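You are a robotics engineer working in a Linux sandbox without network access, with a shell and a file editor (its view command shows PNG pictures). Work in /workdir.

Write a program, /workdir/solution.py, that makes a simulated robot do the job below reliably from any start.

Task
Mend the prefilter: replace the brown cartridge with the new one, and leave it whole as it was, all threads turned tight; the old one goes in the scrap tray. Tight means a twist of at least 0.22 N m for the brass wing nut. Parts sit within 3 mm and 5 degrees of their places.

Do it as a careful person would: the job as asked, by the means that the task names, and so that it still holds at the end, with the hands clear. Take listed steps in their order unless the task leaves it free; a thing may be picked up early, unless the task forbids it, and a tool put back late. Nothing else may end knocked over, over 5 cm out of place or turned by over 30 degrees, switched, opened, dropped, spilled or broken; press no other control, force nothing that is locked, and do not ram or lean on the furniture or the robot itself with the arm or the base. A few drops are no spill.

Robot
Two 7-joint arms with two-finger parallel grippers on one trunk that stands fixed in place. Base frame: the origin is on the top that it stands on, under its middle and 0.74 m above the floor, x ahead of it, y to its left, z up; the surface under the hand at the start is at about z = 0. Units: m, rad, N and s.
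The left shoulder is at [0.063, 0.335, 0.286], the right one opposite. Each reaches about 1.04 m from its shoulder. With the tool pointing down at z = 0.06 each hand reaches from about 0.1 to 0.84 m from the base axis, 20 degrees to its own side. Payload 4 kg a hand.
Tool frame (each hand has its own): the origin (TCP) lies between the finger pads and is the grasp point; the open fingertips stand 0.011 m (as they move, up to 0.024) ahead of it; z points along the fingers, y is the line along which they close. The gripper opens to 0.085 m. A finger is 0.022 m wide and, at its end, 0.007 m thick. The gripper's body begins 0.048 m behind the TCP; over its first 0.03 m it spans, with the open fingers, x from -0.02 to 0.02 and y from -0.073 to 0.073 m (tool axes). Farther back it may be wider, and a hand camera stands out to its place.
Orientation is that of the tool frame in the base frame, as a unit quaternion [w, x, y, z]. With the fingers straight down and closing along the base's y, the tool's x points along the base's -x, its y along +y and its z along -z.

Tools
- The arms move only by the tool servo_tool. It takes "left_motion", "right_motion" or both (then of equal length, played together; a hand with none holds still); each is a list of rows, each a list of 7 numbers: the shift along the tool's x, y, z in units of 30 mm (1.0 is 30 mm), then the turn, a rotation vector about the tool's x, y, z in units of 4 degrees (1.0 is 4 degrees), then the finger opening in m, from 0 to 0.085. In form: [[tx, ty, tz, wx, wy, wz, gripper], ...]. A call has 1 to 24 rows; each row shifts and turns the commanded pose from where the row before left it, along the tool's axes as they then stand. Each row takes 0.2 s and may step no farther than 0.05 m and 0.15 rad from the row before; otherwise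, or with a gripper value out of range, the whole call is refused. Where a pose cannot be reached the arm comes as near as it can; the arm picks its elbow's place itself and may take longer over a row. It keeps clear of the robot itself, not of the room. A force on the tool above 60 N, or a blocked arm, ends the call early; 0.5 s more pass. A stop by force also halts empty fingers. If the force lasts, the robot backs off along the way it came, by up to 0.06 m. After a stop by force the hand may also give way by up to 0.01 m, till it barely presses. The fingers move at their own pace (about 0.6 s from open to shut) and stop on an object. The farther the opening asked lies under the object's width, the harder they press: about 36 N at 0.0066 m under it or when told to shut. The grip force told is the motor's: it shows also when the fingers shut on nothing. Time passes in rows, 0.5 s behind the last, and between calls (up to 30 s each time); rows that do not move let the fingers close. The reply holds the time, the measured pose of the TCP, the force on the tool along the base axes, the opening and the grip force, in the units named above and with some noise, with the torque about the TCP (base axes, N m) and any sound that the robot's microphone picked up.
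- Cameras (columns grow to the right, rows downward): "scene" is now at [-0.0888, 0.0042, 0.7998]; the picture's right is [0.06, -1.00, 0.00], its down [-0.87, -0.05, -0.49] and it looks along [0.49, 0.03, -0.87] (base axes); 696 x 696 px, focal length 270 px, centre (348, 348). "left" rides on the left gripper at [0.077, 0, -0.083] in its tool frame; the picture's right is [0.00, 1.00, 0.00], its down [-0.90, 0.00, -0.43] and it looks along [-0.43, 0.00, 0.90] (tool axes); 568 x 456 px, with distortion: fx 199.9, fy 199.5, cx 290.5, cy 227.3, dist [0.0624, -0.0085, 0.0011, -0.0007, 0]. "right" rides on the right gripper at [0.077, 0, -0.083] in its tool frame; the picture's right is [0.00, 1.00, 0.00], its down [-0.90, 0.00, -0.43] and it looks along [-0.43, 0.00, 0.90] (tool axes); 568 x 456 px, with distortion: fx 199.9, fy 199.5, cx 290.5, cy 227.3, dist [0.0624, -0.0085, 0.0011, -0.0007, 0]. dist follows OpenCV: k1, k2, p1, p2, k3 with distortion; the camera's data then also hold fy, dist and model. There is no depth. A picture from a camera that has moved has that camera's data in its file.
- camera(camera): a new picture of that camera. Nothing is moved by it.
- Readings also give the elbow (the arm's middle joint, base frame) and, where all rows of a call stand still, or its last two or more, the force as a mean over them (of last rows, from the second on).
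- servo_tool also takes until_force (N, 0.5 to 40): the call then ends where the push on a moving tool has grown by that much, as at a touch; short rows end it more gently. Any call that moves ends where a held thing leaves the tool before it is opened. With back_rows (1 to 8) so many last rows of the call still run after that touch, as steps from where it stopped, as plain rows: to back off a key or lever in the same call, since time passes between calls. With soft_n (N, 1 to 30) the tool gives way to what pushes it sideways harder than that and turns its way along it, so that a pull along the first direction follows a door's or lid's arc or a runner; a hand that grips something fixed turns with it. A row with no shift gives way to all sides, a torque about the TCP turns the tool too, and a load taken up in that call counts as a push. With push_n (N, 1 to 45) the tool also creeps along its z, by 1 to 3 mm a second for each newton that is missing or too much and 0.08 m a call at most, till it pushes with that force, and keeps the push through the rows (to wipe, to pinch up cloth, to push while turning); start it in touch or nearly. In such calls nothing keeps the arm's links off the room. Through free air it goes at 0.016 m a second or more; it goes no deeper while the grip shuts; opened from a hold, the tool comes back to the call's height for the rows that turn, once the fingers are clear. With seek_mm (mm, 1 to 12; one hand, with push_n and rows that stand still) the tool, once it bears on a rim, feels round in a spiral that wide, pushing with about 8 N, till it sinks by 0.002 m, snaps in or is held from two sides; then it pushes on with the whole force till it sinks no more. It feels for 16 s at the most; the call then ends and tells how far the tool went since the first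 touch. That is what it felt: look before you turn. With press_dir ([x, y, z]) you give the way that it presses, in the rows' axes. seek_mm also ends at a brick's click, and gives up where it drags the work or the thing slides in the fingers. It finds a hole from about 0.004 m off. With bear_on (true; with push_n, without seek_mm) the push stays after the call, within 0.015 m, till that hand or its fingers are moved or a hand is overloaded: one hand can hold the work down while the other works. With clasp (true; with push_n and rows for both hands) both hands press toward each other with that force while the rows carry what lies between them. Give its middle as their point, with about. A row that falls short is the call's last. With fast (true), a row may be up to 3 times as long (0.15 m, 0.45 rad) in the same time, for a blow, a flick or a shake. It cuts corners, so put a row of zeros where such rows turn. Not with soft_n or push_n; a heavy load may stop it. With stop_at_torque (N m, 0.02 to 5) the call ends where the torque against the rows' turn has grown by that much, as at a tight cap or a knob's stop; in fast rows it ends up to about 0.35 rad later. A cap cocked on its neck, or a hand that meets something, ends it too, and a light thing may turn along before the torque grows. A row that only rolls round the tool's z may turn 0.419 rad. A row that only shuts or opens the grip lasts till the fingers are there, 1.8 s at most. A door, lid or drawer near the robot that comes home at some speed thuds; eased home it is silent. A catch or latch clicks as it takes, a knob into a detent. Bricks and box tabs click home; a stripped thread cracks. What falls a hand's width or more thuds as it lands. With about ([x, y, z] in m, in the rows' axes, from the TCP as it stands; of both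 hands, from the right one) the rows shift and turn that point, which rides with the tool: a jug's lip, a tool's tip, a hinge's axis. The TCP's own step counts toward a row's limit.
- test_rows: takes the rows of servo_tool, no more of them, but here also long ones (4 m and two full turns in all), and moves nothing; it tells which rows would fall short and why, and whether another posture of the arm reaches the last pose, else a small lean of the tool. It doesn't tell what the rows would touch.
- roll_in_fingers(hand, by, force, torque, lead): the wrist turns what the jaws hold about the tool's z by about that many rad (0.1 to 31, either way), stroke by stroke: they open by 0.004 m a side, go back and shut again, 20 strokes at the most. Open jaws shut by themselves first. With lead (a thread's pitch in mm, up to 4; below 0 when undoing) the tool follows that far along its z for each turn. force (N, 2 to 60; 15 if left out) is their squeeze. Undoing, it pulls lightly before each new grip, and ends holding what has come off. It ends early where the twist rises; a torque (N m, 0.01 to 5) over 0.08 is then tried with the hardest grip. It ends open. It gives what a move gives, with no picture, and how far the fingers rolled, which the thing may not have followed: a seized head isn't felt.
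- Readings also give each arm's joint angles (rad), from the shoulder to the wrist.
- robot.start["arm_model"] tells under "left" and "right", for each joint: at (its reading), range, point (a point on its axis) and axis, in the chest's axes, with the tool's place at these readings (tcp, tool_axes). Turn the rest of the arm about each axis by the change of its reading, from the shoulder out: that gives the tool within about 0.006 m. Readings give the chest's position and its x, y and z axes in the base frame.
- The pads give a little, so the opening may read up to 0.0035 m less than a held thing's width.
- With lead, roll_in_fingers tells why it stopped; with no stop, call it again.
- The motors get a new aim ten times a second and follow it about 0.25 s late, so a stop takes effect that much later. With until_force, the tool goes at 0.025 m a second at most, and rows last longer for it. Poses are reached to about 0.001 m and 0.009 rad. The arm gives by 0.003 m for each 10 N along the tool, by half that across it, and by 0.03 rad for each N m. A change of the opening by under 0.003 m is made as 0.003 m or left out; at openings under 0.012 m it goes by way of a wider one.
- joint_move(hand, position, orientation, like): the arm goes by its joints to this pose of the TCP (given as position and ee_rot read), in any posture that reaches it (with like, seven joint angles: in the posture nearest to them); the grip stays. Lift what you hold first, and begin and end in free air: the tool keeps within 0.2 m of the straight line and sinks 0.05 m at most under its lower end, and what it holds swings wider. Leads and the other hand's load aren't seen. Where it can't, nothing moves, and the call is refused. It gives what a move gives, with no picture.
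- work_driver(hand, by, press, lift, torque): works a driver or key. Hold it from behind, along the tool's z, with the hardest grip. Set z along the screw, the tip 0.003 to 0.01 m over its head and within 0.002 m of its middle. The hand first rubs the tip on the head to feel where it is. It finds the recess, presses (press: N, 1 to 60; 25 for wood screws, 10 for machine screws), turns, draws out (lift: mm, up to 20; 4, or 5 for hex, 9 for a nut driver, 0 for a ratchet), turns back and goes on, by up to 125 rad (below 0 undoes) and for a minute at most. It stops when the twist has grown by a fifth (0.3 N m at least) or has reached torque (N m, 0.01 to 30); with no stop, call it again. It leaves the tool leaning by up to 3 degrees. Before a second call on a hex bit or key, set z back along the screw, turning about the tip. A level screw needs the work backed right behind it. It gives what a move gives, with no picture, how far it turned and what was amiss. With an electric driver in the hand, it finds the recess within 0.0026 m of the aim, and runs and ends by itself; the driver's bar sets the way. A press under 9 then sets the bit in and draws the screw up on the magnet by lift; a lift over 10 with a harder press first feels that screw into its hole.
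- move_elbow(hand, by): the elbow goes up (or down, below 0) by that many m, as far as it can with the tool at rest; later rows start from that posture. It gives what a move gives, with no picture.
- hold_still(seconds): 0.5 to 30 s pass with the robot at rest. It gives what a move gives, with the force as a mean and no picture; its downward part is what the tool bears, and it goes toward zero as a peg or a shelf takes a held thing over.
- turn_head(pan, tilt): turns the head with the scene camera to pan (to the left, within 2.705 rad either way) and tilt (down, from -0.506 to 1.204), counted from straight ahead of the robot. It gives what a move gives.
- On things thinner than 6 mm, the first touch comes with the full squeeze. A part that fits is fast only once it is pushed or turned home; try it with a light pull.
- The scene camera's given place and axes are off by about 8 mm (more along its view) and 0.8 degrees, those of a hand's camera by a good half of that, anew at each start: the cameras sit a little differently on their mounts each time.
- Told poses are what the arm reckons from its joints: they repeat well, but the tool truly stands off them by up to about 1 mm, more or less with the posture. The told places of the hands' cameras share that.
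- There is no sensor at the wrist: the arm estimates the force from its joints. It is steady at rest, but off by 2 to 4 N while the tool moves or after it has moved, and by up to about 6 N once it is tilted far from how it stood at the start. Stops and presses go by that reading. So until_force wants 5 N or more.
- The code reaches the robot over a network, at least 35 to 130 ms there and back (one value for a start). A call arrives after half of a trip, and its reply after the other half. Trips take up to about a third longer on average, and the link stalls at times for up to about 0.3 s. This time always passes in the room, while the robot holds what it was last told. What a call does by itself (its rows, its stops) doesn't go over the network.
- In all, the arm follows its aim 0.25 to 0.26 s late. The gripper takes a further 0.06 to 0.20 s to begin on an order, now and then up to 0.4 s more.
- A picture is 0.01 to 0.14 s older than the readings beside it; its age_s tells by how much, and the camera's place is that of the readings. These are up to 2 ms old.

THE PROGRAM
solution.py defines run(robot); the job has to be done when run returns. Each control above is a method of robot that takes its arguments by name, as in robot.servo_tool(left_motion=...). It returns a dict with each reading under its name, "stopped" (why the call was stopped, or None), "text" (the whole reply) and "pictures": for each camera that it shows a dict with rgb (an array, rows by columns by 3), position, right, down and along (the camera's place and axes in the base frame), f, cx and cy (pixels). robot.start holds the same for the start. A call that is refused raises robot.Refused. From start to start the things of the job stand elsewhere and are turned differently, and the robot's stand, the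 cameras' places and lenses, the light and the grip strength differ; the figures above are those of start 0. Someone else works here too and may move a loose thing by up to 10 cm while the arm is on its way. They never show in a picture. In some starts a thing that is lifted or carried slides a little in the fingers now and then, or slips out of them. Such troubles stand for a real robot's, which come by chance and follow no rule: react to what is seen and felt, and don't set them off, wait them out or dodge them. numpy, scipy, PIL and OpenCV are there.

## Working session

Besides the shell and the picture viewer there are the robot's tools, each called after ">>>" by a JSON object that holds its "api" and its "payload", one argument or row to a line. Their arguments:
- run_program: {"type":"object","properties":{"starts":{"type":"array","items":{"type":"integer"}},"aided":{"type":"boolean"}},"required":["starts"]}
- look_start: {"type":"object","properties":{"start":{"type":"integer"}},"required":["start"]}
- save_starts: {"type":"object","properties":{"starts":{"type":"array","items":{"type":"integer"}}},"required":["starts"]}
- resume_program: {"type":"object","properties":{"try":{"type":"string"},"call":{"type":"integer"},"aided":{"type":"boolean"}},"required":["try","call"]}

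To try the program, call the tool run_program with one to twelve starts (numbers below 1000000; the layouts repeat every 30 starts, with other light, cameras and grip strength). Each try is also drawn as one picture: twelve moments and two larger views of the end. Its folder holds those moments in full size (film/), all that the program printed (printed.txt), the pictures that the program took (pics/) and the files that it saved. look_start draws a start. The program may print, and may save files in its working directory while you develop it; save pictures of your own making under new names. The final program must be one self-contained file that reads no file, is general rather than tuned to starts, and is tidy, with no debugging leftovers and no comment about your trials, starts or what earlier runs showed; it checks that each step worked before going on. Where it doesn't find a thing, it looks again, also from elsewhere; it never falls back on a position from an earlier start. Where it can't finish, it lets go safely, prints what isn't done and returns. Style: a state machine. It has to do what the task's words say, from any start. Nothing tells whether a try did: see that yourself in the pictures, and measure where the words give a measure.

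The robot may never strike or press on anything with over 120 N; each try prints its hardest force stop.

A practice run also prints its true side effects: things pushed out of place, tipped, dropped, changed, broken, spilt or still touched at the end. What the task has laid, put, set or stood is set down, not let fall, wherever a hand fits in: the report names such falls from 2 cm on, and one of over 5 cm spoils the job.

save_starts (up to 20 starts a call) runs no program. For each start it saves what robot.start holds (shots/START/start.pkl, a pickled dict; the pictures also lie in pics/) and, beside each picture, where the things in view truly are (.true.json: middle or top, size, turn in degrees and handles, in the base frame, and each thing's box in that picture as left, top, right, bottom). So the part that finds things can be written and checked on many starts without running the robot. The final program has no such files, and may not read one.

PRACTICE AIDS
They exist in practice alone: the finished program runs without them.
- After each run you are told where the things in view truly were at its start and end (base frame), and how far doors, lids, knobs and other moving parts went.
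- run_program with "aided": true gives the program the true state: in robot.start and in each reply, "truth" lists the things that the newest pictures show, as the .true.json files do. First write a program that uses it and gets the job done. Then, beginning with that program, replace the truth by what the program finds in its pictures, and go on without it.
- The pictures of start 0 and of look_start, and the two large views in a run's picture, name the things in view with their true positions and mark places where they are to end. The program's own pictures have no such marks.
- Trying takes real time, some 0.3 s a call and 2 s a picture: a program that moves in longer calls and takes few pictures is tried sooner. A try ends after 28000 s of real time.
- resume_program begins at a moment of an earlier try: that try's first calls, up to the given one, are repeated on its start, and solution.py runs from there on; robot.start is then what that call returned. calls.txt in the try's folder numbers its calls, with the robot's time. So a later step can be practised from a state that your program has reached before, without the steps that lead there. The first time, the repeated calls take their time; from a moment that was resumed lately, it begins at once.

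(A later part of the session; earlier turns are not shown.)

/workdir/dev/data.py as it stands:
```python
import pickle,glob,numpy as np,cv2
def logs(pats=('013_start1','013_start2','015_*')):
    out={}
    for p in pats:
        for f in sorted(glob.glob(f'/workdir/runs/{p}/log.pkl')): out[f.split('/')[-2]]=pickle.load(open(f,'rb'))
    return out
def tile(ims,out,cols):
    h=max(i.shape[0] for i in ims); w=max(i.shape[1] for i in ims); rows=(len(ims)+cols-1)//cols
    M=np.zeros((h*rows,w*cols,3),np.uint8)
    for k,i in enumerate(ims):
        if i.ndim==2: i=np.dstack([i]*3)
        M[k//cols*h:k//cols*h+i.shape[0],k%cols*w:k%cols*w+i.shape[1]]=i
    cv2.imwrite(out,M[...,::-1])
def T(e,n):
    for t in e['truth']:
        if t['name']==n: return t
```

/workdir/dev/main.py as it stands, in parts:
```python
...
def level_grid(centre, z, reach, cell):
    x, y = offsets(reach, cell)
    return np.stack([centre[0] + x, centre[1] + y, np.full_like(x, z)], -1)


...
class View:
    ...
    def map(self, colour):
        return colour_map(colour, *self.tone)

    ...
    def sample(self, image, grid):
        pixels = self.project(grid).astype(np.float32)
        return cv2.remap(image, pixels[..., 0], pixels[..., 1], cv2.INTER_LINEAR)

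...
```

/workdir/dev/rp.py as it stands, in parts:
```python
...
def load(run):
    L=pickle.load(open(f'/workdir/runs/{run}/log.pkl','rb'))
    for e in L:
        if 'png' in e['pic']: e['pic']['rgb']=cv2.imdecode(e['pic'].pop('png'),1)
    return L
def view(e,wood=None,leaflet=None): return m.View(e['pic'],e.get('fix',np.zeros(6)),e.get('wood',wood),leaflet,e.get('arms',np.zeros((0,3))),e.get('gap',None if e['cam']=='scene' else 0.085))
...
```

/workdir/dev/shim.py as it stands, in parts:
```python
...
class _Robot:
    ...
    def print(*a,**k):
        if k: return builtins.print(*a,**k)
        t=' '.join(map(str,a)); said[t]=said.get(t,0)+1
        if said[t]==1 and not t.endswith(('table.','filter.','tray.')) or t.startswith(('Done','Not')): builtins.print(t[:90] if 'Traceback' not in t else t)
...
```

```bash
cd /workdir; sed -n 900,1472p dev/main.py
```

```text
        raise Trouble("the filter or the tray was not found")

    def scan(self):
        """List the places where the part may be; after the first time, look from more sides."""
        part = self.part
        if self.scans == MOST_SCANS:
            print(f"The {part.name} was not found where a hand can take it.")
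            self.scans = 0
            if part is not OLD:
                return self.give_up
            self.steps = [step for step in self.steps if step[0] is not OLD]
            self.undone.append((OLD, SCRAP))
            return self.decide
        self.scans += 1
        views = self.overview(wide=self.scans > 1) + [self.peer(self.axis, SAFE_HEIGHT, CAMERA_OFFSET)]
        self.hints[part] = self.candidates(part, views)[:2 + self.scans]
        return self.decide

    def find(self):
        """Look closely at the likeliest place."""
        part = self.part
        pose = self.examine(part, self.hints[part].pop(0))
        if pose:
            self.poses[part] = pose
            self.map_table()
        return self.decide

    def unscrew(self):
        """Undo the nut by half turns; a light pull after each tells when it is free."""
        arm = self.right
        z = NUT_HOME + NUT.grip
        self.straddle_nut(z, FLATS)
        half_turns = 0
        for _ in range(30):
            before = arm.read("position")[2]
            arm.play(arm.rows_grip(0.0) + arm.rows_round(PI, HALF_PITCH)
                     + arm.rows_to(arm.place + 0.004 * UP) + arm.rows_grip(0.0))
            self.check_width(arm, NUT.width)
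            half_turns += 1
            z += HALF_PITCH
            if arm.read("position")[2] - before > 0.003:
                break
            arm.play(arm.rows_grip(0.07) + arm.rows_to(at(self.axis, z)) + arm.rows_round(-PI))
        else:
            raise Trouble("the nut does not come off")
        self.thread, self.half_turns = max(self.thread, half_turns), 0
        grip = Grip(at(self.axis, NUT.seat + NUT.grip), tool_axes(PI / 2 + FLATS), NUT.width, STANDING)
        self.take(Hold(NUT, arm, grip, Pose(self.axis, floor=NUT.seat)))
        arm.play(arm.rows_round(-PI))  # turning back brings the elbow up again
        return self.decide

    def take_off(self):
        """Lift the dome or a cartridge off the rod."""
        pose = Pose(self.axis, floor=self.part.seat)
        options = [(grip, pose) for grip in upright_grips(self.part, pose)]
        hold = self.choose_hold(options, self.obstacles([(self.axis, 0.06)]))
        arm, grip = hold.arm, hold.grip
        self.engage(arm, grip.opening).go(grip.place + HOVER * UP, grip.axes)
        if arm.feel_down(grip.place[2], 10):  # it hangs on the rod above its seat
            arm.move(arm.place + 0.011 * UP)
        arm.fingers(0.0)
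        self.take(hold)
        return self.decide

    def pick(self):
        """Take a loose part in the way that suits its pose and the room round it."""
        part = self.part
        pose = self.poses.pop(part)
        self.tries += 1
        if self.tries % MOST_TRIES:  # should this fail, other likely places come first, and then a new scan
            self.hints.setdefault(part, []).append(pose.xy)
        hold = self.choose_hold(self.grips(part, pose), self.obstacles(pose.footprint(part)))
        arm, grip = hold.arm, hold.grip
        self.engage(arm, grip.opening).go(grip.place + HOVER * UP, grip.axes)
        if self.fit_to_mount(hold):
            pose = self.centre_over(arm, part, pose)
            hold = replace(hold, grip=replace(grip, place=at(pose.xy, grip.place[2])), source=pose)
        else:
            self.confirm(arm, part, pose)
        if arm.feel_down(grip.place[2], 10) and arm.place[2] > grip.place[2] + 0.008:
            raise Trouble(f"the fingers did not get down beside the {part.name}")
        arm.fingers(0.0)
        self.take(hold)
        return self.decide

    def park(self):
        """Set the held part down: where it is if there is room, else on a free stretch of the table."""
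        part, hold, arm = self.part, self.hold, self.hold.arm
        obstacles, finisher = self.obstacles(), self.finisher()
        if self.goal != TABLE:
            self.setbacks += 1
        poses = [Pose(hold.source.xy, hold.source.yaw + turn, hold.grip.result) for turn in circle(12)]
        options = [(self.park_merit(obstacles, pose, finisher), pose) for pose in poses]
        for merit, pose in sorted(options, key=MERIT, reverse=True):
            place, axes = hold.tool_pose(pose)
            above = at(place, max(place[2] + LIFT, arm.place[2]))
            if merit > 0.02 and arm.can_glide(obstacles, above, axes):
                arm.rise(above[2])
                arm.move(above, axes)
                return self.set_down(pose)

        spots = np.array([(x, y, 0.0) for x in np.arange(0.13, 0.7, 0.02) for y in np.arange(-0.7, 0.5, 0.02)])
        worth = np.minimum(obstacles.distance(spots), 0.14) - 0.1 * apart(spots, self.axis)
        for user in (arm, finisher):
            worth -= abs(apart(spots, user.shoulder) - 0.42) > 0.14
        poses = [(worth[i], Pose(spots[i, :2], yaw, hold.grip.result))
                 for i in np.argsort(-worth)[:60:2] for yaw in circle(12)]
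        merit, pose = max(((value + self.park_merit(obstacles, pose, finisher), pose) for value, pose in poses),
                          key=MERIT)
        if merit == -math.inf:
            raise Trouble(f"there is no free place for the {part.name}")
        arm.go(*hold.tool_pose(pose, LIFT), part.carry)
        return self.set_down(pose)

    def scrap(self):
        """Put the old cartridge in the tray, after a fresh look at where the tray is."""
        hold, tray = self.hold, self.tray
        _, pose = self.tray_spot(hold, self.obstacles())
        place, axes = hold.tool_pose(pose)
        hold.arm.go(at(place, OLD.carry), axes, OLD.carry)
        hold.arm.aim = place, axes
        if not self.locate_tray([self.look(hold.arm.name), self.look("scene")]):
            raise Trouble("the tray is not to be seen")
        if apart(self.tray.xy, tray.xy) > 0.01:
            return self.decide
        hold.arm.lower(place + LIFT * UP)
        return self.set_down(pose)

    def mount(self):
        """Thread the held part on the rod, down to its seat."""
        part, hold, arm = self.part, self.hold, self.right
        obstacles = self.obstacles([(self.axis, 0.06)])
        poses = [Pose(self.axis, yaw, floor=part.seat) for yaw in circle(24)]
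        place, axes = hold.tool_pose(max(poses, key=lambda pose: hold.merit(obstacles, pose)))
        arm.go(at(place, part.carry), axes, part.carry)
        arm.move(at(place, part.grip + ROD_TOP + MOST_SLIDE), within=0.0007)
        for attempt in range(4):
            # A tube that has sunk in the fingers is seated while the hand is still high.
            slack = MOST_SLIDE if attempt and part is not NUT else 0.0045
            if arm.feel_down(place[2] - 0.012, 7) and -0.0045 < arm.place[2] - place[2] < slack:
                self.release(OPEN if part is not NUT else 0.05)
                self.on_rod.add(part)
                return self.decide
            if attempt == 3 or arm.read("position")[2] < place[2] - 0.0045:
                break
            arm.play(arm.rows_grip(0.0) * 2, push_n=8, seek_mm=5)
            arm.adopt_pose()
            arm.move(arm.place + 0.002 * UP)
        raise Trouble(f"the {part.name} did not come down on its seat")

    def tighten(self):
        """Run the nut down by half turns till it bears, then draw it tight."""
        arm = self.right
        self.straddle_nut(NUT_HOME + NUT.grip + 0.001, -FLATS)
        rest, bears = arm.axes, False
        while not bears and self.half_turns < self.thread + 6:
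            arm.play(arm.rows_grip(0.07) + arm.rows_round(PI))
            bears = arm.play(arm.rows_grip(0.0) + arm.rows_round(-PI, pace=0.2), stop_at_torque=0.7)
            self.check_width(arm, NUT.width)
            self.half_turns += 1
        twist = self.draw_tight(arm) if bears else 0.0
        arm.fingers(0.07)
        arm.rise(ROD_TOP + 0.05)
        arm.move(arm.place, rest)
        if bears and twist < TIGHT / 2:
            self.half_turns -= 1
            raise Trouble("the nut is not tight yet")
        if not bears or self.half_turns < self.thread - 2:
            self.steps[:1] = [*TAKE_APART, (NEW, TABLE), *BUILD_UP]
            raise Trouble("the nut did not run down as far as it came up")
        print(f"The nut took a twist of {twist:.2f} N m.")
        self.doubt(OLD)
        return self.tick_off

    def take_stock(self):
        """After a slip: see whether the part fell on the rod."""
        part = self.part
        for arm in self.arms:
            arm.fingers(OPEN)
        self.hints.pop(part, None)
        self.fallen.add(part)
        view = self.peer(self.axis, SAFE_HEIGHT, 0.0)
        face = Pattern(part.seat + part.face, part.rim, 0, ((part.colour, True, band(1.3 * part.bore, part.rim)),))
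        if search([view], face, self.axis, 0.004, 0.0005)[0][0] > 0.6:
            self.on_rod.add(part)
            if self.goal == ROD and part is not NUT:
                self.steps.insert(0, (part, TABLE))
        return self.decide

    def back_off(self):
        """After a step that failed: get clear, and put down whatever is held."""
        for arm in self.arms:
            arm.adopt_pose()
            if arm.aim:
                arm.failures.append(arm.aim)
            if not arm.load and not arm.opening:
                arm.fingers(min(OPEN, float(arm.read("opening")) + 0.03))
            arm.rise(self.part.carry if arm.load else SAFE_HEIGHT)
        if not self.hold:
            return self.decide
        self.tries += 1
        return self.park if self.tries < MOST_TRIES else self.let_go

    def let_go(self):
        """Lower a part that can't be placed as planned till it touches, wherever that is."""
        arm = self.hold.arm
        arm.feel_down(0.02, 7)
        self.hints[self.part] = [arm.place[:2]]
        self.release(OPEN).rise(SAFE_HEIGHT)
        return self.decide

    def withdraw(self):
        for arm in self.arms:
            arm.go_home()

    def give_up(self):
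        """Leave the open steps undone, set down what is held and clear the hands."""
        for move in (self.park, self.let_go, self.withdraw):
            try:
                if move == self.withdraw or self.hold and self.hold.arm.load:
                    move()
            except (Trouble, self.robot.Refused) as trouble:
                print(f"{move.__name__}: {trouble}")
        self.undone += self.steps

    # -------- seeing

    def look(self, camera):
        picture = self.robot.camera(camera=camera)["pictures"][camera]
        body = np.concatenate([MAST_FOOT, self.left.outline(), self.right.outline()])
        gap = next((0.0 if arm.load else arm.opening for arm in self.arms if arm.name == camera), None)
        view = View(picture, self.corrections[camera], self.wood[camera], self.leaflet, body, gap)
        if self.wood[camera] is None:
            self.wood[camera] = view.wood
        self.views = [*self.views[-24:], view]
        return view

    def overview(self, wide):
        """Pictures from the head and both hands; if wide, from more places over the table."""
        for arm in reversed(self.arms):
            arm.go_home()
            arm.fingers(OPEN)
        self.robot.turn_head(pan=-0.1, tilt=1.1)
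        views = [self.look(camera) for camera in self.corrections]
        stations = [(self.right, xy) for xy in ((0.45, -0.35), (0.42, -0.05), (0.22, -0.1), (0.2, -0.6))]
        for arm, xy in stations + [(self.left, (0.42, 0.12)), (self.left, (0.28, 0.1))] if wide else []:
            for yaw in (-PI / 2, PI / 2):
                if arm.posture(at(xy, 0.4), tool_axes(yaw)) is not None:
                    self.engage(arm, OPEN).go(at(xy, 0.4), tool_axes(yaw))
                    views.append(self.look(arm.name))
        return views

    def calibrate(self, xy):
        """Sight the rod's tip from all round: that fixes the rod and the right camera's mount."""
        arm, views, marks = self.right, [], []
        azimuth = math.atan2(*(xy - arm.shoulder[:2])[::-1])
        stations = ((0.0, -1.1), (1.0, -0.7), (0.0, -2.0), (1.0, -2.9), (0.0, 1.9), (1.0, 1.0))
        for number, (aside, turn) in enumerate(stations):
            yaw = azimuth + turn
            place = at(xy + (1 - aside) * CAMERA_OFFSET * heading(yaw), SAFE_HEIGHT)
            if arm.posture(place, tool_axes(yaw)) is None:
                continue
            arm.go(place, tool_axes(yaw))
            for low in (False, True):
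                if low and marks:
                    arm.lower(at(place, ROD_TOP + 0.05))
                elif low or number % 2 == 0 and marks:
                    continue
                view = self.look(arm.name)
                mark = find_bore(view, NUT, at(xy, NUT_HOME + NUT.face), 0.015 if marks else 0.04, "gold")
                if mark is not None:
                    views.append(view)
                    marks.append(mark)
                    xy = np.mean(marks, 0)[:2]
            if number == 2 and not marks:
                return False
        if len(marks) < 5:
            return False
        correction, axis, misfit = fit_mount(views, marks)
        if misfit > 0.8:
            return False
        self.corrections[arm.name], self.axis = correction, axis
        return True

    def peer(self, xy, z, aside):
        """A picture from a hand at about height z whose camera is that far aside of xy."""
        obstacles, options = self.obstacles(), []
        xy = self.corner.placed(np.minimum(self.corner.local(xy), WALLS - 0.08))
        for arm, cost in ((self.right, 0.0), (self.left, 0.05)):
            for yaw in circle(24):
                for height in np.arange(z, SAFE_HEIGHT + 0.001, 0.04):
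                    best, axes = at(xy + (CAMERA_OFFSET - aside) * heading(yaw), height), tool_axes(yaw)
                    place = arm.drawn_in(best, axes)
                    merit = arm.merit(obstacles, place, axes, OPEN)
                    risk = 1.0 if merit < 0.01 and height < SAFE_HEIGHT - 0.04 else 0.0
                    options.append((merit - cost - risk - 0.15 * (height - z) - apart(place, best), arm, place, axes))
        merit, arm, place, axes = max(options, key=MERIT)
        if merit == -math.inf:
            raise Trouble("no hand can look at that place")
        self.engage(arm, OPEN).go(place, axes)
        return self.look(arm.name)

    def fits(self, part, views, centre, reach, cell, likely):
        """Ways in which the part may rest near a centre, as (score, pose); the likely tilt is favoured."""
        fits = [(score, Pose(xy, yaw, tilt, TRAY_FLOOR * self.in_tray(xy, 0.0))) for tilt, pattern in part.looks
                for score, xy, yaw in search(views, pattern, centre, reach, cell, count=8, turns=18)
                if self.plausible(xy)]
        return sorted(fits, key=lambda fit: fit[0] * (1.3 if fit[1].tilt == likely else 1.0), reverse=True)

    def candidates(self, part, views):
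        """The likeliest places of a part on the whole table."""
        places = []
        for score, pose in self.fits(part, views, WORKSPACE, 0.6, 0.004, LYING if part in self.fallen else STANDING):
            if score > 0.03 and all(apart(pose.xy, place) > 0.06 for place in places):
                places.append(pose.xy)
        return places

    def plausible(self, xy):
        """Whether a loose part could rest there, on the table and within a hand's reach."""
        local = abs(self.corner.local(xy))
        on_filter = np.all(local < 0.04) or np.all(local < [0.014, 0.125])
        by_mast = apart(xy, MAST_FOOT[0]) < 0.06 or xy[0] < 0 and abs(xy[1]) < 0.1
        in_reach = 0.06 < min(apart(xy, arm.shoulder) for arm in self.arms) < 0.8
        return np.all(local < WALLS - 0.02) and in_reach and not on_filter and not by_mast

    def examine(self, part, xy):
        """The pose of the part if it rests near xy, from pairs of pictures taken over it."""
        for _ in range(3):
            views = [self.peer(xy, SAFE_HEIGHT, aside) for aside in (0.0, CAMERA_OFFSET)]
            # From two sides a lying tube fits the standing pattern fairly well, but not the reverse.
            score, pose = next(iter(self.fits(part, views, xy, 0.14, 0.002, LYING)), (0.0, None))
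            if score < 0.25:
                return None
            steady, xy = apart(pose.xy, xy) < 0.04, pose.xy
            if steady:
                break
        if part is OLD:
            self.locate_tray(views)
        if part is NUT:
            return self.examine_nut(pose)
        if pose.tilt == LYING:
            view = self.peer(xy, 0.16, 0.0)
            score, xy, yaw = search([view], dict(part.looks)[LYING], xy, 0.015, 0.001, turns=90)[0]
            pose = replace(pose, xy=xy, yaw=yaw)
        return pose if score > (0.5 if pose.tilt == LYING else 0.7) - 0.05 * self.scans else None

    def examine_nut(self, pose):
        """From close by. A bore that faces up is higher when the nut stands on its wings."""
        above = self.peer(pose.xy, 0.08, 0.0)
        near = at(pose.xy, pose.floor + (NUT.face + NUT.height) / 2)
        first = find_bore(above, NUT, near, 0.015)
        if first is None:
            score, xy, yaw = search([above], NUT_LYING, pose.xy, 0.015, 0.0005, turns=60)[0]
            return replace(pose, xy=xy, yaw=yaw, tilt=LYING) if score > 0.3 else None
        aslant = self.peer(first[:2], 0.08, CAMERA_OFFSET)
        second = find_bore(aslant, NUT, first, 0.012)
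        if second is None:
            return None
        spread = above.slope(first) - aslant.slope(second)
        higher = (second - first)[:2] @ spread / (spread @ spread)
        xy = first[:2] + higher * above.slope(first)
        wings = replace(NUT_WINGS, z=near[2] + higher)
        yaw = search([above], wings, xy, 0.001, 0.0005, turns=90)[0][2]
        return replace(pose, xy=xy, yaw=yaw, tilt=INVERTED if higher > 0 else STANDING)

    def centre_over(self, arm, part, pose):
        """Bring the hand over the bore of a standing part, looking till the part stays put."""
        for _ in range(4):
            bore = find_bore(self.look(arm.name), part, at(pose.xy, pose.floor + part.face), 0.015)
            if bore is None:
                break
            steady, pose = apart(bore, pose.xy) < 0.0012, replace(pose, xy=bore[:2])
            arm.move(at(bore, arm.place[2]), within=0.0007)
            if steady:
                return pose
        raise Trouble(f"the {part.name} is not where it was")

    def confirm(self, arm, part, pose):
        """A last look before the fingers go down."""
        pattern = dict(part.looks).get(pose.tilt, NUT_AFAR)
        score = search([self.look(arm.name)], pattern, pose.xy, 0.008, 0.002)[0][0]
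        if score < (0.35 if pose.tilt == STANDING else 0.15):
            raise Trouble(f"the {part.name} is not where it was")

    def map_table(self):
        self.clutter = carve(self.views)
        if self.leaflet:
            self.clutter = self.leaflet.outline(self.clutter)

    def locate_leaflet(self):
        score, xy, yaw = search(self.views, LEAFLET_FOOT, WORKSPACE, 0.5, 0.007, turns=72)[0]
        if score > 0.25:
            self.leaflet = Leaflet(xy, yaw)
            for view in self.views:
                view.leaflet = self.leaflet

    def locate_tray(self, views):
        """Follow the tray if it has been moved; tell whether it was seen."""
        score, xy, yaw = search(views, TRAY, self.tray.xy, 0.15, 0.003)[0]
        if score > 0.3:
            self.tray = Pose(xy, yaw)
        return score > 0.3

    def in_tray(self, xy, margin):
        return bool(np.all(abs(self.tray.local(xy)) < TRAY_INSIDE - margin))

    def doubt(self, part):
        """Have the part looked at again before it is counted on."""
        if part in self.poses:
            self.hints[part] = [self.poses.pop(part).xy]

    # -------- planning

    def obstacles(self, leave_out=()):
        """All that a hand must miss, without what is seen in the given columns."""
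        columns = [(self.axis, DOME.radius, NUT_HOME), (MAST_FOOT[3], 0.04, 0.6)]
        columns += [(point, 0.045, point[2] + 0.03) for point in MAST_FOOT]
        columns += [(self.corner.placed(np.array([0.0, y])), 0.012, 0.046) for y in np.linspace(-0.12, 0.12, 13)]
        columns += [(self.corner.placed(0.045 * heading(PI / 4 + turn)), 0.014, 0.03) for turn in circle(4)]
        columns += [item for part, pose in self.poses.items() for item in pose.footprint(part)]
        points = np.concatenate([self.clutter, *(column(*item) for item in columns)])
        for xy, radius, *_ in leave_out:
            points = points[apart(points, xy) > radius + 0.01]
        rays = np.array([heading(angle) for angle in circle(72)])
        rim = self.tray.placed(rays / np.max(abs(rays) / TRAY_INSIDE, axis=1, keepdims=True))
        firm = [at(xy, z) for xy in rim for z in (0.01, 0.02, TRAY_RIM)]
        for arm in self.arms:
            firm += [*column(arm.shoulder, 0.05, 0.2), *column(arm.shoulder, 0.085, 0.2) + 0.2 * UP]
        return Obstacles(np.concatenate([points, firm]), self.corner)

    def grips(self, part, pose):
        """Pairs of a grip and the pose that it takes the part to be in; in tight places it opens less."""
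        if pose.tilt == STANDING:
            options = [(grip, pose) for grip in upright_grips(part, pose, (0.0, -0.3, 0.3, -0.55, 0.55))]
        else:
            either_way = pose.tilt == INVERTED or part in (OLD, NEW)
            ways = [replace(pose, yaw=pose.yaw + turn) for turn in circle(1 + either_way)]
            options = [(grip, way) for way in ways for grip in lifting_grips(part, way) + righting_grips(part, way)]
        return options + [(replace(grip, spare=0.014, cost=grip.cost + 0.004), way) for grip, way in options]

    def choose_hold(self, options, obstacles):
        """The arm and grip with the most room and the fewest regrips to follow."""
        finisher = self.finisher()

        def worth(hold):
            merit = hold.merit(obstacles, hold.source) - hold.grip.cost
            merit -= 0.04 * (hold.arm is not finisher) + 0.1 * self.pinches_tray(hold.grip)
            if hold.grip.straight or merit == -math.inf:
                return merit
            if self.goal == SCRAP and hold.grip.result == LYING and self.tray_spot(hold, obstacles):
                return merit
            return merit - 0.025 - 0.035 * hold.grip.result / LYING

        holds = [Hold(self.part, arm, grip, pose) for arm in self.arms for grip, pose in options]
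        merit, hold = max(((worth(hold), hold) for hold in holds), key=MERIT)
        if merit == -math.inf:
            raise Trouble(f"the {self.part.name} is out of reach")
        return hold

    def pinches_tray(self, grip):
        """Whether the tray's rim may get between the fingers."""
        tips = [grip.place + side * grip.opening / 2 * grip.axes[:, 1] for side in (-1, 1)]
        return (grip.place[2] < TRAY_RIM + 0.025 and any(self.in_tray(tip, -0.008) for tip in tips)
                and not all(self.in_tray(tip, 0.008) for tip in tips))

    def finisher(self):
        """The arm to bring the part to its goal: the right has the calibrated camera, the left is nearer the tray."""
        if self.goal != SCRAP:
            return self.right
        pose = Pose(self.axis)
        spot = self.tray_spot(Hold(OLD, self.left, upright_grips(OLD, pose)[0], pose), self.obstacles())
        return self.left if spot and spot[0] > 0 else self.right

    def park_merit(self, obstacles, pose, finisher):
        """The least of the room for the part, for putting it there and for taking it up again."""
        part = self.part
        room = min(obstacles.distance(at(xy, 0.0)) - radius for xy, radius, _ in pose.footprint(part))
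        grips = upright_grips(part, pose)[::3] if pose.tilt == STANDING else righting_grips(part, pose)
        regrip = max(finisher.merit(obstacles, grip.place, grip.axes, OPEN, part.carry) for grip in grips)
        return min(room, regrip, self.hold.merit(obstacles, pose))

    def tray_spot(self, hold, obstacles):
        """The merit and pose of the best place in the tray; None if the holding arm reaches none."""
        shifts = np.array([(x, y) for x in (0.0, -0.025, 0.025) for y in (0.0, -0.04, 0.04)])
        poses = [Pose(xy, self.tray.yaw + turn, hold.grip.result, TRAY_FLOOR)
                 for xy in self.tray.placed(shifts) for turn in circle(12)]
        merit, pose = max(((hold.merit(obstacles, pose) - 0.1 * apart(pose.xy, self.tray.xy), pose) for pose in poses
                           if all(self.in_tray(xy, radius + 0.01) for xy, radius, _ in pose.footprint(OLD))), key=MERIT)
        return (merit, pose) if merit > -math.inf else None

    def fit_to_mount(self, hold):
        return hold.grip.straight and hold.arm is self.right

    # -------- handling

    def engage(self, arm, opening):
        """Give the table to one arm."""
        for other in self.arms:
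            if other is not arm:
                other.go_home()
        if arm.opening != opening:
            arm.rise(SAFE_HEIGHT)
            arm.fingers(opening)
        return arm

    def check_width(self, arm, width):
        if abs(arm.read("opening") - width) > 0.004:
            raise Trouble(f"the fingers closed to {arm.read('opening'):.3f} m, not on the {self.part.name}")

    def take(self, hold):
        """Check the grip and lift the part clear."""
        part, arm = hold.part, hold.arm
        self.check_width(arm, hold.grip.width)
        self.hold, arm.load = hold, hold.grip.width
        self.on_rod.discard(part)
        self.fallen.discard(part)
        self.scans = self.tries = 0
        for xy, radius, _ in hold.source.footprint(part):
            self.clutter = self.clutter[apart(self.clutter, xy) > radius + 0.01]
        arm.rise(part.carry if hold.source.floor == part.seat else arm.place[2] + LIFT)

    def release(self, opening):
        arm, self.hold = self.hold.arm, None
        arm.fingers(opening)
        return arm

    def set_down(self, pose):
        """Lower the held part till it rests, let go, and look whether it stays there."""
        part, hold = self.part, self.hold
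        place, _ = hold.tool_pose(pose)
        if not hold.arm.feel_down(place[2] - 0.025, 7) or hold.arm.place[2] > place[2] + MOST_SLIDE:
            self.clutter = np.concatenate([self.clutter, column(pose.xy, 0.01, 0.02)])
            raise Trouble(f"the {part.name} did not come to rest")
        arm = self.release(hold.grip.opening)
        self.hints[part] = [pose.xy]
        arm.rise(place[2] + HOVER)
        if hold.grip.straight:
            bore = find_bore(self.look(arm.name), part, at(pose.xy, pose.floor + part.face), 0.012)
            if bore is not None:
                self.poses[part] = replace(pose, xy=bore[:2])
        return self.decide

    def straddle_nut(self, z, flats):
        """Bring the open right hand round the nut's hub, at the clockwise end of a half turn."""
        arm, face = self.right, NUT_HOME + NUT.face + 0.004
        view = self.peer(self.axis, ROD_TOP + 0.05, 0.0)
        score, _, yaw = search([view], replace(NUT_WINGS, z=face), self.axis, 0.003, 0.0005, turns=90)[0]
        if score < 0.4:
            self.on_rod.discard(NUT)
            raise Trouble("the nut is not on the rod")
        place = at(self.axis, z)
        for turn in circle(2):
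            axes = tool_axes(yaw + PI / 2 + flats + turn)
            angles = arm.posture(place, axes)
            if angles is not None and angles[6] < 0.42:
                self.engage(arm, 0.07).go(place, axes)
                arm.move(place, within=0.0007)
                return
        raise Trouble("the nut is out of reach")

    def draw_tight(self, arm):
        """Turn on in small steps; return the twist, as the drop of the reading on letting go."""
        for _ in range(12):
            arm.play(arm.rows_round(-0.05))
            if arm.read("wrist_torque")[2] > TIGHT:
                break
        loaded = arm.read("wrist_torque")[2]
        arm.fingers(0.07)
        return loaded - arm.read("wrist_torque")[2]


def run(robot):
    Job(robot).run()
```

```bash
cd /workdir/dev; cat shim.py; cat build.sh; cat tr.sh; cat rp.py; cat t11.py; cat t10.py; cat ed.py
```

```text
# ======== development shim (not part of the final program)
import pickle, os, time, traceback
_T={'wing nut':'brass wing nut','dome':'clear filter dome','brown cartridge':'brown cartridge','new cartridge':'cartridge'}
class _Robot:
    def __init__(s,r):
        s.r=r; s.start=r.start; s.Refused=r.Refused; s.log=[]; s.last=r.start; s.state=''; s.truth={}; s.job=None; s.drop=None; s.out=open('trace.txt','w')
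    def say(s,*a): print(f"{s.last['time_s']:6.1f}",*a,file=s.out,flush=True)
    def camera(s,camera):
        r=s.r.camera(camera=camera)
        for t in r.get('truth') or []: s.truth[t['name']]=t
        p=dict(r['pictures'][camera]); p['png']=cv2.imencode('.png',p.pop('rgb'))[1]
        s.log.append(dict(tag=s.state,cam=camera,pic=p,truth=r.get('truth'),t=s.last['time_s'],part=s.job.part.name if s.job.steps else '',fix=s.job.corrections[camera],wood=s.job.wood[camera],arms=np.concatenate([MAST_FOOT]+[a.outline() for a in s.job.arms]),gap=next((0.0 if a.load else a.opening for a in s.job.arms if a.name==camera),None),caller=[f.name for f in traceback.extract_stack()[-6:-2]]))
        return r
    def after(s,r):
        s.last=r
        extra=[l for l in r['text'].split('\n') if not l.startswith(('left_','right_','left j','right j','chest','head','time'))]
        if extra: s.say('   NOTE',' | '.join(extra)[:230])
        return r
    def joint_move(s,**k):
        j=s.job
        if j.hold and DROPS and s.plan is not None:
            s.carries+=1
            if s.carries in s.plan:
                rng=np.random.default_rng(s.seed+s.carries); arm=j.hold.arm
                p0=arm.read('position'); f=rng.uniform(0.25,0.9); d=(np.array(k['position'])-p0)*f; d[2]=0
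                n=int(np.linalg.norm(d)/0.025)+1; R=Rotation.from_quat(np.roll(arm.read('ee_rot'),-1)).as_matrix()
                w=rng.normal(size=3)*[1.0,1.0,0]*(0.9 if j.part is NUT else 0.3)
                rows=[[*(R.T@d/n/0.03),0,0,0,0.0]]*n+[[*(R.T@d/n/0.03*0.3),*w,0.0]]*2+[[*(R.T@d/n/0.03*0.3),*w,0.085]]*2
                r=s.r.servo_tool(**{arm.name+'_motion':[[float(x) for x in q] for q in rows]}); r=dict(s.r.hold_still(seconds=1.5))
                r['stopped']='the held thing left the tool'; s.say('   DEV DROP',j.part.name); return s.after(r)
        try: r=s.after(s.r.joint_move(**k))
        except s.Refused: s.say('   REFUSED',k['hand'],np.round(k['position'],3),np.round(k['like'],2),'from',np.round(s.last[k['hand']+'_joint angles'],2)); raise
        q=np.array(r[k['hand']+'_joint angles']); e=abs(q-k['like']).max()
        if e>0.5: s.say('   posture differs',q,np.round(k['like'],2))
        return r
    def servo_tool(s,**k): return s.after(s.r.servo_tool(**k))
    def turn_head(s,**k): return s.after(s.r.turn_head(**k))
    def hold_still(s,**k): return s.after(s.r.hold_still(**k))
def _pose_text(p): return None if p is None else f"{np.round(p.xy,4)} yaw {math.degrees(p.yaw):.0f} tilt {math.degrees(p.tilt):.0f}"
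def _truth_text(r,part):
    t=r.truth.get(_T[part.name]); return t and f"{t['centre']} yaw {t['yaw']} tilt {t['tilt']}"
def run(robot):
    r=_Robot(robot); job=r.job=Job(r)
    r.seed=int(abs(robot.start['left_position'][0])*1e4+abs(robot.start['right_position'][1])*1e6); r.carries=0
    r.plan=DROPS(np.random.default_rng(r.seed)) if DROPS else None
    def wrap_state(name):
        f=getattr(job,name)
        def g():
            r.state=name; r.say(name,job.part.name if job.steps else ''); t=time.process_time()
            try: return f()
            except Exception as e: r.say('   TROUBLE',repr(e),np.round(job.right.read('position'),3),np.round(job.left.read('position'),3)); raise
            finally:
                if time.process_time()-t>8: r.say('   cpu',round(time.process_time()-t,1))
        g.__name__=name; setattr(job,name,g)
    for n in 'survey scan find unscrew take_off pick park scrap mount tighten take_stock back_off withdraw'.split(): wrap_state(n)
    def spy(name,show):
        f=getattr(job,name)
        def g(*a,**k):
            o=f(*a,**k); r.say('  ',name,show(o,*a)); return o
        setattr(job,name,g)
    spy('examine',lambda o,part,xy:f"at {np.round(xy,3)} -> {_pose_text(o)} | true {_truth_text(r,part)}")
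    spy('centre_over',lambda o,arm,part,pose:f"{_pose_text(o)} | true {_truth_text(r,part)}")
    spy('calibrate',lambda o,xy:f"{o} {job.axis} {np.round(job.corrections['right']*1e3,1)} | true {_truth_text(r,NUT)}")
    spy('choose_hold',lambda o,*a:f"{o.arm.name} {np.round(o.grip.place,3)} z {np.round(o.grip.axes[:,2],2)} w {o.grip.width} o {o.grip.opening:.3f} result {o.grip.result:.1f} merit {o.merit(a[-1],o.source):.3f}")
    spy('tray_spot',lambda o,h,ob:f"{h.arm.name} "+(f"{o[0]:.3f} {_pose_text(o[1])} tray {_pose_text(job.tray)}" if o else 'none'))
    spy('candidates',lambda o,part,v:f"{np.round(o[:5],3).tolist()} | true {_truth_text(r,part)}")
    spy('set_down',lambda o,pose:f"{_pose_text(pose)} seen {_pose_text(job.poses.get(job.part))} | true {_truth_text(r,job.part)}")
    spy('check_width',lambda o,arm,w:f"{arm.read('opening')} z {arm.read('position')[2]:.4f} Tz {arm.read('wrist_torque')[2]}")
    spy('release',lambda o,*a:f"at {np.round(o.read('position'),4)}")
    global search
    plain=search
    def search(views,pattern,*a,**k):
        o=plain(views,pattern,*a,**k); who=[f.name for f in traceback.extract_stack()[-4:-1] if f.name not in('<listcomp>','g')][-1]
        r.say('      search',who,f"z{pattern.z:.3f} n{len(views)}",' '.join(f"{s:.2f}@{x[0]:.3f},{x[1]:.3f}" for s,x,y in o[:3])); return o
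    global print
    import builtins,resource
    said={}
    def print(*a,**k):
        if k: return builtins.print(*a,**k)
        t=' '.join(map(str,a)); said[t]=said.get(t,0)+1
        if said[t]==1 and not t.endswith(('table.','filter.','tray.')) or t.startswith(('Done','Not')): builtins.print(t[:90] if 'Traceback' not in t else t)
    try: job.run()
    except Exception: print(traceback.format_exc()[-1200:])
    finally: search=plain; pickle.dump(r.log,open('log.pkl','wb')); r.say('end',resource.getrusage(0).ru_maxrss//1024,'MB',job.setbacks,'setbacks')
MOST_SETBACKS=36
#!/bin/bash
# usage: build.sh '<DROPS expr>'
cd /workdir; cat dev/main.py dev/shim.py > solution.py; echo "DROPS=${1:-None}" >> solution.py; python -c "import ast;ast.parse(open('/workdir/solution.py').read())"
#!/bin/bash
# tr.sh run from to
awk -v a=${2:-0} -v b=${3:-99999} '$1>=a && $1<=b' /workdir/runs/$1/trace.txt | grep -v -e 'check_width 0.017' -e 'as much as was asked' -e 'NOTE stops so far: [0-9]*, the hardest at [0-9]* N$' | sed -e 's/; the commanded pose.*//' -e 's/  */ /g' | cut -c1-${4:-170}
import sys,pickle,glob,importlib.util,numpy as np,cv2
spec=importlib.util.spec_from_file_location('m','/workdir/dev/main.py'); m=importlib.util.module_from_spec(spec); sys.modules['m']=m; spec.loader.exec_module(m)
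from data import tile,T
def load(run):
    L=pickle.load(open(f'/workdir/runs/{run}/log.pkl','rb'))
    for e in L:
        if 'png' in e['pic']: e['pic']['rgb']=cv2.imdecode(e['pic'].pop('png'),1)
    return L
def view(e,wood=None,leaflet=None): return m.View(e['pic'],e.get('fix',np.zeros(6)),e.get('wood',wood),leaflet,e.get('arms',np.zeros((0,3))),e.get('gap',None if e['cam']=='scene' else 0.085))
def show(L,out,cols=4,scale=0.6):
    ims=[]
    for i,e in L:
        im=cv2.resize(e['pic']['rgb'],None,fx=scale,fy=scale,interpolation=cv2.INTER_AREA).copy()
        cv2.putText(im,f"{i} {e['tag']} {e.get('t',0):.0f}",(4,14),0,0.5,(255,255,0),1); ims.append(im)
    tile(ims,out,cols)
from rp import *
L=load('030_start58'); ims=[]
for e in L:
    if 1173<e['t']<1193 or 391<e['t']<393:
        v=view(e); t=T(e,'brown cartridge' if e['t']>1000 else 'clear filter dome'); c=np.array(t['centre'])
        g=m.level_grid(c,0.026 if e['t']>1000 else 0.04,0.12,0.0008)
        ims.append(v.sample(np.ascontiguousarray(e['pic']['rgb']),g)[::-1,::-1].copy())
        for col in (['brown'] if e['t']>1000 else ['blue','glass']): ims.append((v.sample(v.map(col),g)*255).astype(np.uint8)[::-1,::-1])
        print(e['t'],e['cam'],v.wood)
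tile(ims,'m1.png',3)
import glob,re,collections,numpy as np
res=collections.defaultdict(list)
for f in sorted(glob.glob('/workdir/runs/0[23][0-9]_*/trace.txt')):
    if int(f.split('/')[-2][:3])<26: continue
    part=None; last=[]
    for l in open(f):
        w=l.split()
        if len(w)>2 and w[1]=='find': part=' '.join(w[2:]); last=[]
        if ' search fits' in l or ' search examine' in l: last.append(l)
        m=re.search(r'examine at .* -> (.*) \| true \[(.*?)\] yaw \S+ tilt (\d+)',l)
        if m:
            true=np.array(eval(m.group(2)))[:2]; tilt=int(m.group(3))
            def first(s):
                a=s.split()[5]; sc,xy=a.split('@'); return s.split()[2],s.split()[3],float(sc),np.array(eval(xy))
            if not last: continue
            F=[first(s) for s in last]
            if F[-1][0]=='examine': k=F[-1]; kind='lying'
            elif part=='wing nut': k=[x for x in F if x[0]=='fits'][-1]; kind='afar'
            else: k=[x for x in F if x[0]=='fits'][-2]; kind='standing'
            ok=np.linalg.norm(k[3]-true)<0.025
            res[part,kind,'true' if ok else 'false'].append(k[2])
for k in sorted(res): print(k,sorted(res[k]))
import sys
class Ed:
    def __init__(s,p='/workdir/dev/main.py'): s.p=p; s.t=open(p).read()
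    def r(s,a,b):
        assert s.t.count(a)==1,(s.t.count(a),a); s.t=s.t.replace(a,b)
    def between(s,a,b,new):
        assert s.t.count(a)==1,(s.t.count(a),a); i=s.t.index(a); j=s.t.index(b,i+len(a)); s.t=s.t[:i]+new+s.t[j:]
    def save(s): open(s.p,'w').write(s.t)
```

```bash
cd /workdir/dev; ./tr.sh 035_start61 540 1000 200; cat > t12.py <<'E'
from rp import *
L=load('035_start61'); ims=[]
for i,e in enumerate(L):
    if e['t']>590 and e['cam']!='scene' and e['part']=='wing nut' and e['tag'] in('find','pick'):
        t=T(e,'brass wing nut')
        if t is None: continue
        v=view(e); c=np.array(t['centre'])
        print(i,e['t'],e['cam'],e['tag'],np.round(v.place,3),np.round(c,3),t['tilt'],v.wood)
E
python t12.py
```

```text
 552.8 centre_over [ 0.3492 -0.2607] yaw 300 tilt 0 | true [0.35, -0.261, 0.074] yaw -105.0 tilt 0
 556.7 check_width 0.0348 z 0.1508 Tz 0.27
 559.0 mount dome
 576.2 release at [ 0.2544 -0.0275 0.1956]
 576.2 pick wing nut
 576.2 choose_hold right [ 0.469 -0.38 0.026] z [ 0. 0. -1.] w 0.0176 o 0.048 result 0.0 merit 0.040
 595.0 TROUBLE Trouble('the wing nut is not where it was') [ 0.469 -0.38 0.071] [0.28 0.27 0.45]
 595.0 back_off wing nut
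 598.6 find wing nut
 604.0 search fits z0.012 n2 0.24@0.492,-0.470 0.00@0.490,-0.292 0.00@0.498,-0.372
 604.0 examine at [ 0.47 -0.38] -> None | true [0.489, -0.473, 0.012] yaw 57.0 tilt 0
 604.0 find wing nut
 607.0 search fits z0.012 n2 0.22@0.491,-0.470 0.00@0.489,-0.294 0.00@0.489,-0.370
 607.0 examine at [ 0.469 -0.38 ] -> None | true [0.489, -0.473, 0.012] yaw 57.0 tilt 0
 607.0 scan wing nut
 621.9 search fits z0.012 n4 0.54@0.504,-0.460 0.52@0.072,0.152 0.41@0.748,-0.428
 621.9 candidates [[0.504, -0.46], [0.072, 0.152]] | true [0.489, -0.473, 0.012] yaw 57.0 tilt 0
 621.9 find wing nut
 632.5 search fits z0.012 n2 0.21@0.490,-0.470 0.00@0.626,-0.428 0.00@0.618,-0.534
 632.5 examine at [ 0.504 -0.46 ] -> None | true [0.489, -0.473, 0.012] yaw 57.0 tilt 0
 632.5 find wing nut
 640.5 search fits z0.012 n2 0.18@0.044,0.168 0.18@0.086,0.126 0.17@0.112,0.188
 640.5 examine at [0.072 0.152] -> None | true [0.489, -0.473, 0.012] yaw 57.0 tilt 0
 640.5 scan wing nut
 773.9 search fits z0.012 n16 0.54@0.856,-0.324 0.53@0.488,-0.472 0.52@0.076,0.148
 773.9 candidates [[0.488, -0.472], [0.076, 0.148]] | true [0.489, -0.473, 0.012] yaw 57.0 tilt 0
 773.9 find wing nut
 782.6 search fits z0.012 n2 0.33@0.492,-0.468 0.00@0.520,-0.584 0.00@0.620,-0.450
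 814.8 search examine_nut z0.016 n1 0.83@0.488,-0.473
 814.8 examine at [ 0.488 -0.472] -> [ 0.4885 -0.473 ] yaw 146 tilt 0 | true [0.489, -0.473, 0.012] yaw 57.0 tilt 0
 814.8 pick wing nut
 814.8 choose_hold right [ 0.488 -0.473 0.026] z [-0. -0. -1.] w 0.0176 o 0.048 result 0.0 merit 0.040
 834.8 TROUBLE Trouble('the wing nut is not where it was') [ 0.488 -0.473 0.071] [0.28 0.27 0.449]
 834.8 back_off wing nut
 838.4 find wing nut
 846.8 search fits z0.012 n2 0.29@0.058,0.166 0.19@0.106,0.110 0.18@0.048,0.116
 855.3 search examine_nut z0.011 n1 0.03@0.069,0.176
 855.3 examine at [0.076 0.148] -> None | true [0.489, -0.473, 0.012] yaw 57.0 tilt 0
 855.3 find wing nut
 867.1 search fits z0.012 n2 0.26@0.490,-0.469 0.03@0.534,-0.605 0.00@0.624,-0.441
 895.3 examine at [ 0.488 -0.473] -> None | true [0.489, -0.473, 0.012] yaw 57.0 tilt 0
 895.3 scan wing nut
38 595.0 right pick [ 0.406 -0.43   0.16 ] [ 0.489 -0.473  0.012] 0 [4.9296     0.12940687 0.11452423]
39 601.2 right find [ 0.468 -0.383  0.409] [ 0.489 -0.473  0.012] 0 [4.891453   0.126228   0.11214659]
40 604.0 right find [ 0.449 -0.458  0.408] [ 0.489 -0.473  0.012] 0 [4.808957   0.12891728 0.11399782]
41 605.5 right find [ 0.469 -0.382  0.409] [ 0.489 -0.473  0.012] 0 [4.9072776  0.12539428 0.11047141]
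42 607.0 right find [ 0.449 -0.458  0.408] [ 0.489 -0.473  0.012] 0 [4.9507585  0.12750596 0.1132791 ]
47 626.6 right find [ 0.506 -0.459  0.408] [ 0.489 -0.473  0.012] 0 [4.814055   0.12433968 0.10969484]
48 632.5 right find [ 0.463 -0.391  0.408] [ 0.489 -0.473  0.012] 0 [4.9903235  0.11895519 0.10095583]
49 637.8 right find [0.068 0.151 0.408] [ 0.489 -0.473  0.012] 0 [4.8970747  0.1205117  0.10469045]
50 640.5 right find [0.015 0.095 0.408] [ 0.489 -0.473  0.012] 0 [4.755999   0.12863755 0.11641094]
67 779.0 right find [ 0.491 -0.47   0.408] [ 0.489 -0.473  0.012] 0 [4.821924   0.12645783 0.11115453]
68 782.6 right find [ 0.508 -0.394  0.408] [ 0.489 -0.473  0.012] 0 [4.9157143  0.12001326 0.10203516]
69 796.4 right find [ 0.493 -0.466  0.17 ] [ 0.489 -0.473  0.012] 0 [4.894473   0.12207248 0.1058649 ]
70 814.8 right find [ 0.467 -0.395  0.169] [ 0.489 -0.473  0.012] 0 [4.7736683  0.12460226 0.11098453]
71 834.8 right pick [ 0.503 -0.394  0.16 ] [ 0.489 -0.473  0.012] 0 [4.8971257  0.11881732 0.10196312]
72 844.6 right find [0.072 0.149 0.408] [ 0.489 -0.473  0.012] 0 [4.789412   0.12290491 0.10863611]
73 846.8 right find [0.006 0.188 0.408] [ 0.489 -0.473  0.012] 0 [4.8732843  0.12746727 0.11447023]
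74 855.3 right find [0.054 0.167 0.248] [ 0.489 -0.473  0.012] 0 [4.669098   0.13568977 0.12653902]
75 865.7 right find [ 0.49  -0.47   0.409] [ 0.489 -0.473  0.012] 0 [4.9393387  0.12312619 0.10752423]
76 867.1 right find [ 0.545 -0.416  0.408] [ 0.489 -0.473  0.012] 0 [4.8928957  0.12206955 0.10592295]
77 879.5 right find [ 0.493 -0.467  0.17 ] [ 0.489 -0.473  0.012] 0 [4.8368626  0.12202406 0.10650048]
78 895.3 right find [ 0.545 -0.416  0.169] [ 0.489 -0.473  0.012] 0 [4.8099675  0.11842203 0.09928462]
95 1033.6 right find [ 0.491 -0.471  0.409] [ 0.489 -0.473  0.012] 0 [4.9611416  0.12531185 0.10983862]
96 1035.1 right find [ 0.565 -0.451  0.408] [ 0.489 -0.473  0.012] 0 [4.913937   0.12471806 0.10858816]
97 1047.5 right find [ 0.495 -0.467  0.169] [ 0.489 -0.473  0.012] 0 [4.8164344  0.12183283 0.10548621]
98 1063.3 right find [ 0.557 -0.433  0.169] [ 0.489 -0.473  0.012] 0 [4.803194   0.11968651 0.10334293]
99 1071.9 right find [0.073 0.15  0.408] [ 0.489 -0.473  0.012] 0 [4.9660597  0.12229702 0.10629914]
100 1073.2 right find [0.006 0.189 0.408] [ 0.489 -0.473  0.012] 0 [4.8443255  0.12741101 0.11451954]
101 1083.1 right find [0.057 0.168 0.208] [ 0.489 -0.473  0.012] 0 [4.767581   0.136897   0.13010526]
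118 1226.3 right find [ 0.49  -0.471  0.409] [ 0.489 -0.473  0.012] 0 [4.896018   0.12571985 0.11089566]
119 1227.9 right find [ 0.565 -0.451  0.409] [ 0.489 -0.473  0.012] 0 [4.936473   0.12442534 0.10842693]
120 1240.3 right find [ 0.494 -0.467  0.169] [ 0.489 -0.473  0.012] 0 [4.778039   0.12256368 0.10619506]
121 1256.0 right find [ 0.558 -0.433  0.169] [ 0.489 -0.473  0.012] 0 [4.809473   0.12037811 0.10421296]
122 1264.7 right find [0.069 0.15  0.408] [ 0.489 -0.473  0.012] 0 [4.882996   0.12376632 0.10719717]
123 1266.2 right find [0.001 0.188 0.409] [ 0.489 -0.473  0.012] 0 [4.92       0.12721105 0.11456787]
124 1274.6 right find [0.053 0.165 0.248] [ 0.489 -0.473  0.012] 0 [4.709461   0.13499016 0.12645584]
```

```bash
cd /workdir/dev; cat > t12.py <<'E'
from rp import *
L=load('035_start61'); ims=[]
for i in (39,40,69,70,71,78):
    e=L[i]; t=T(e,'brass wing nut'); v=view(e); c=np.array(t['centre'])
    g=m.level_grid(c,0.014,0.05,0.0004)
    ims.append(v.sample(np.ascontiguousarray(e['pic']['rgb']),g)[::-1,::-1].copy())
    for col in ['brass','white']: ims.append((v.sample(v.map(col),g)*255).astype(np.uint8)[::-1,::-1])
    ims.append(np.clip(v.sample(v.map('gold'),g)*300+64,0,255).astype(np.uint8)[::-1,::-1])
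    ims.append(np.clip(v.sample(v.tone[1],g)*300+128,0,255).astype(np.uint8)[::-1,::-1])
    ims.append(np.clip(v.sample(v.tone[0],g)*100+128,0,255).astype(np.uint8)[::-1,::-1])
tile(ims,'m1.png',6)
E
python t12.py; sed -n 1,40p data.py
```

```text
import pickle,glob,numpy as np,cv2
def logs(pats=('013_start1','013_start2','015_*')):
    out={}
    for p in pats:
        for f in sorted(glob.glob(f'/workdir/runs/{p}/log.pkl')): out[f.split('/')[-2]]=pickle.load(open(f,'rb'))
    return out
def tile(ims,out,cols):
    h=max(i.shape[0] for i in ims); w=max(i.shape[1] for i in ims); rows=(len(ims)+cols-1)//cols
    M=np.zeros((h*rows,w*cols,3),np.uint8)
    for k,i in enumerate(ims):
        if i.ndim==2: i=np.dstack([i]*3)
        M[k//cols*h:k//cols*h+i.shape[0],k%cols*w:k%cols*w+i.shape[1]]=i
    cv2.imwrite(out,M[...,::-1])
def T(e,n):
    for t in e['truth']:
        if t['name']==n: return t
```

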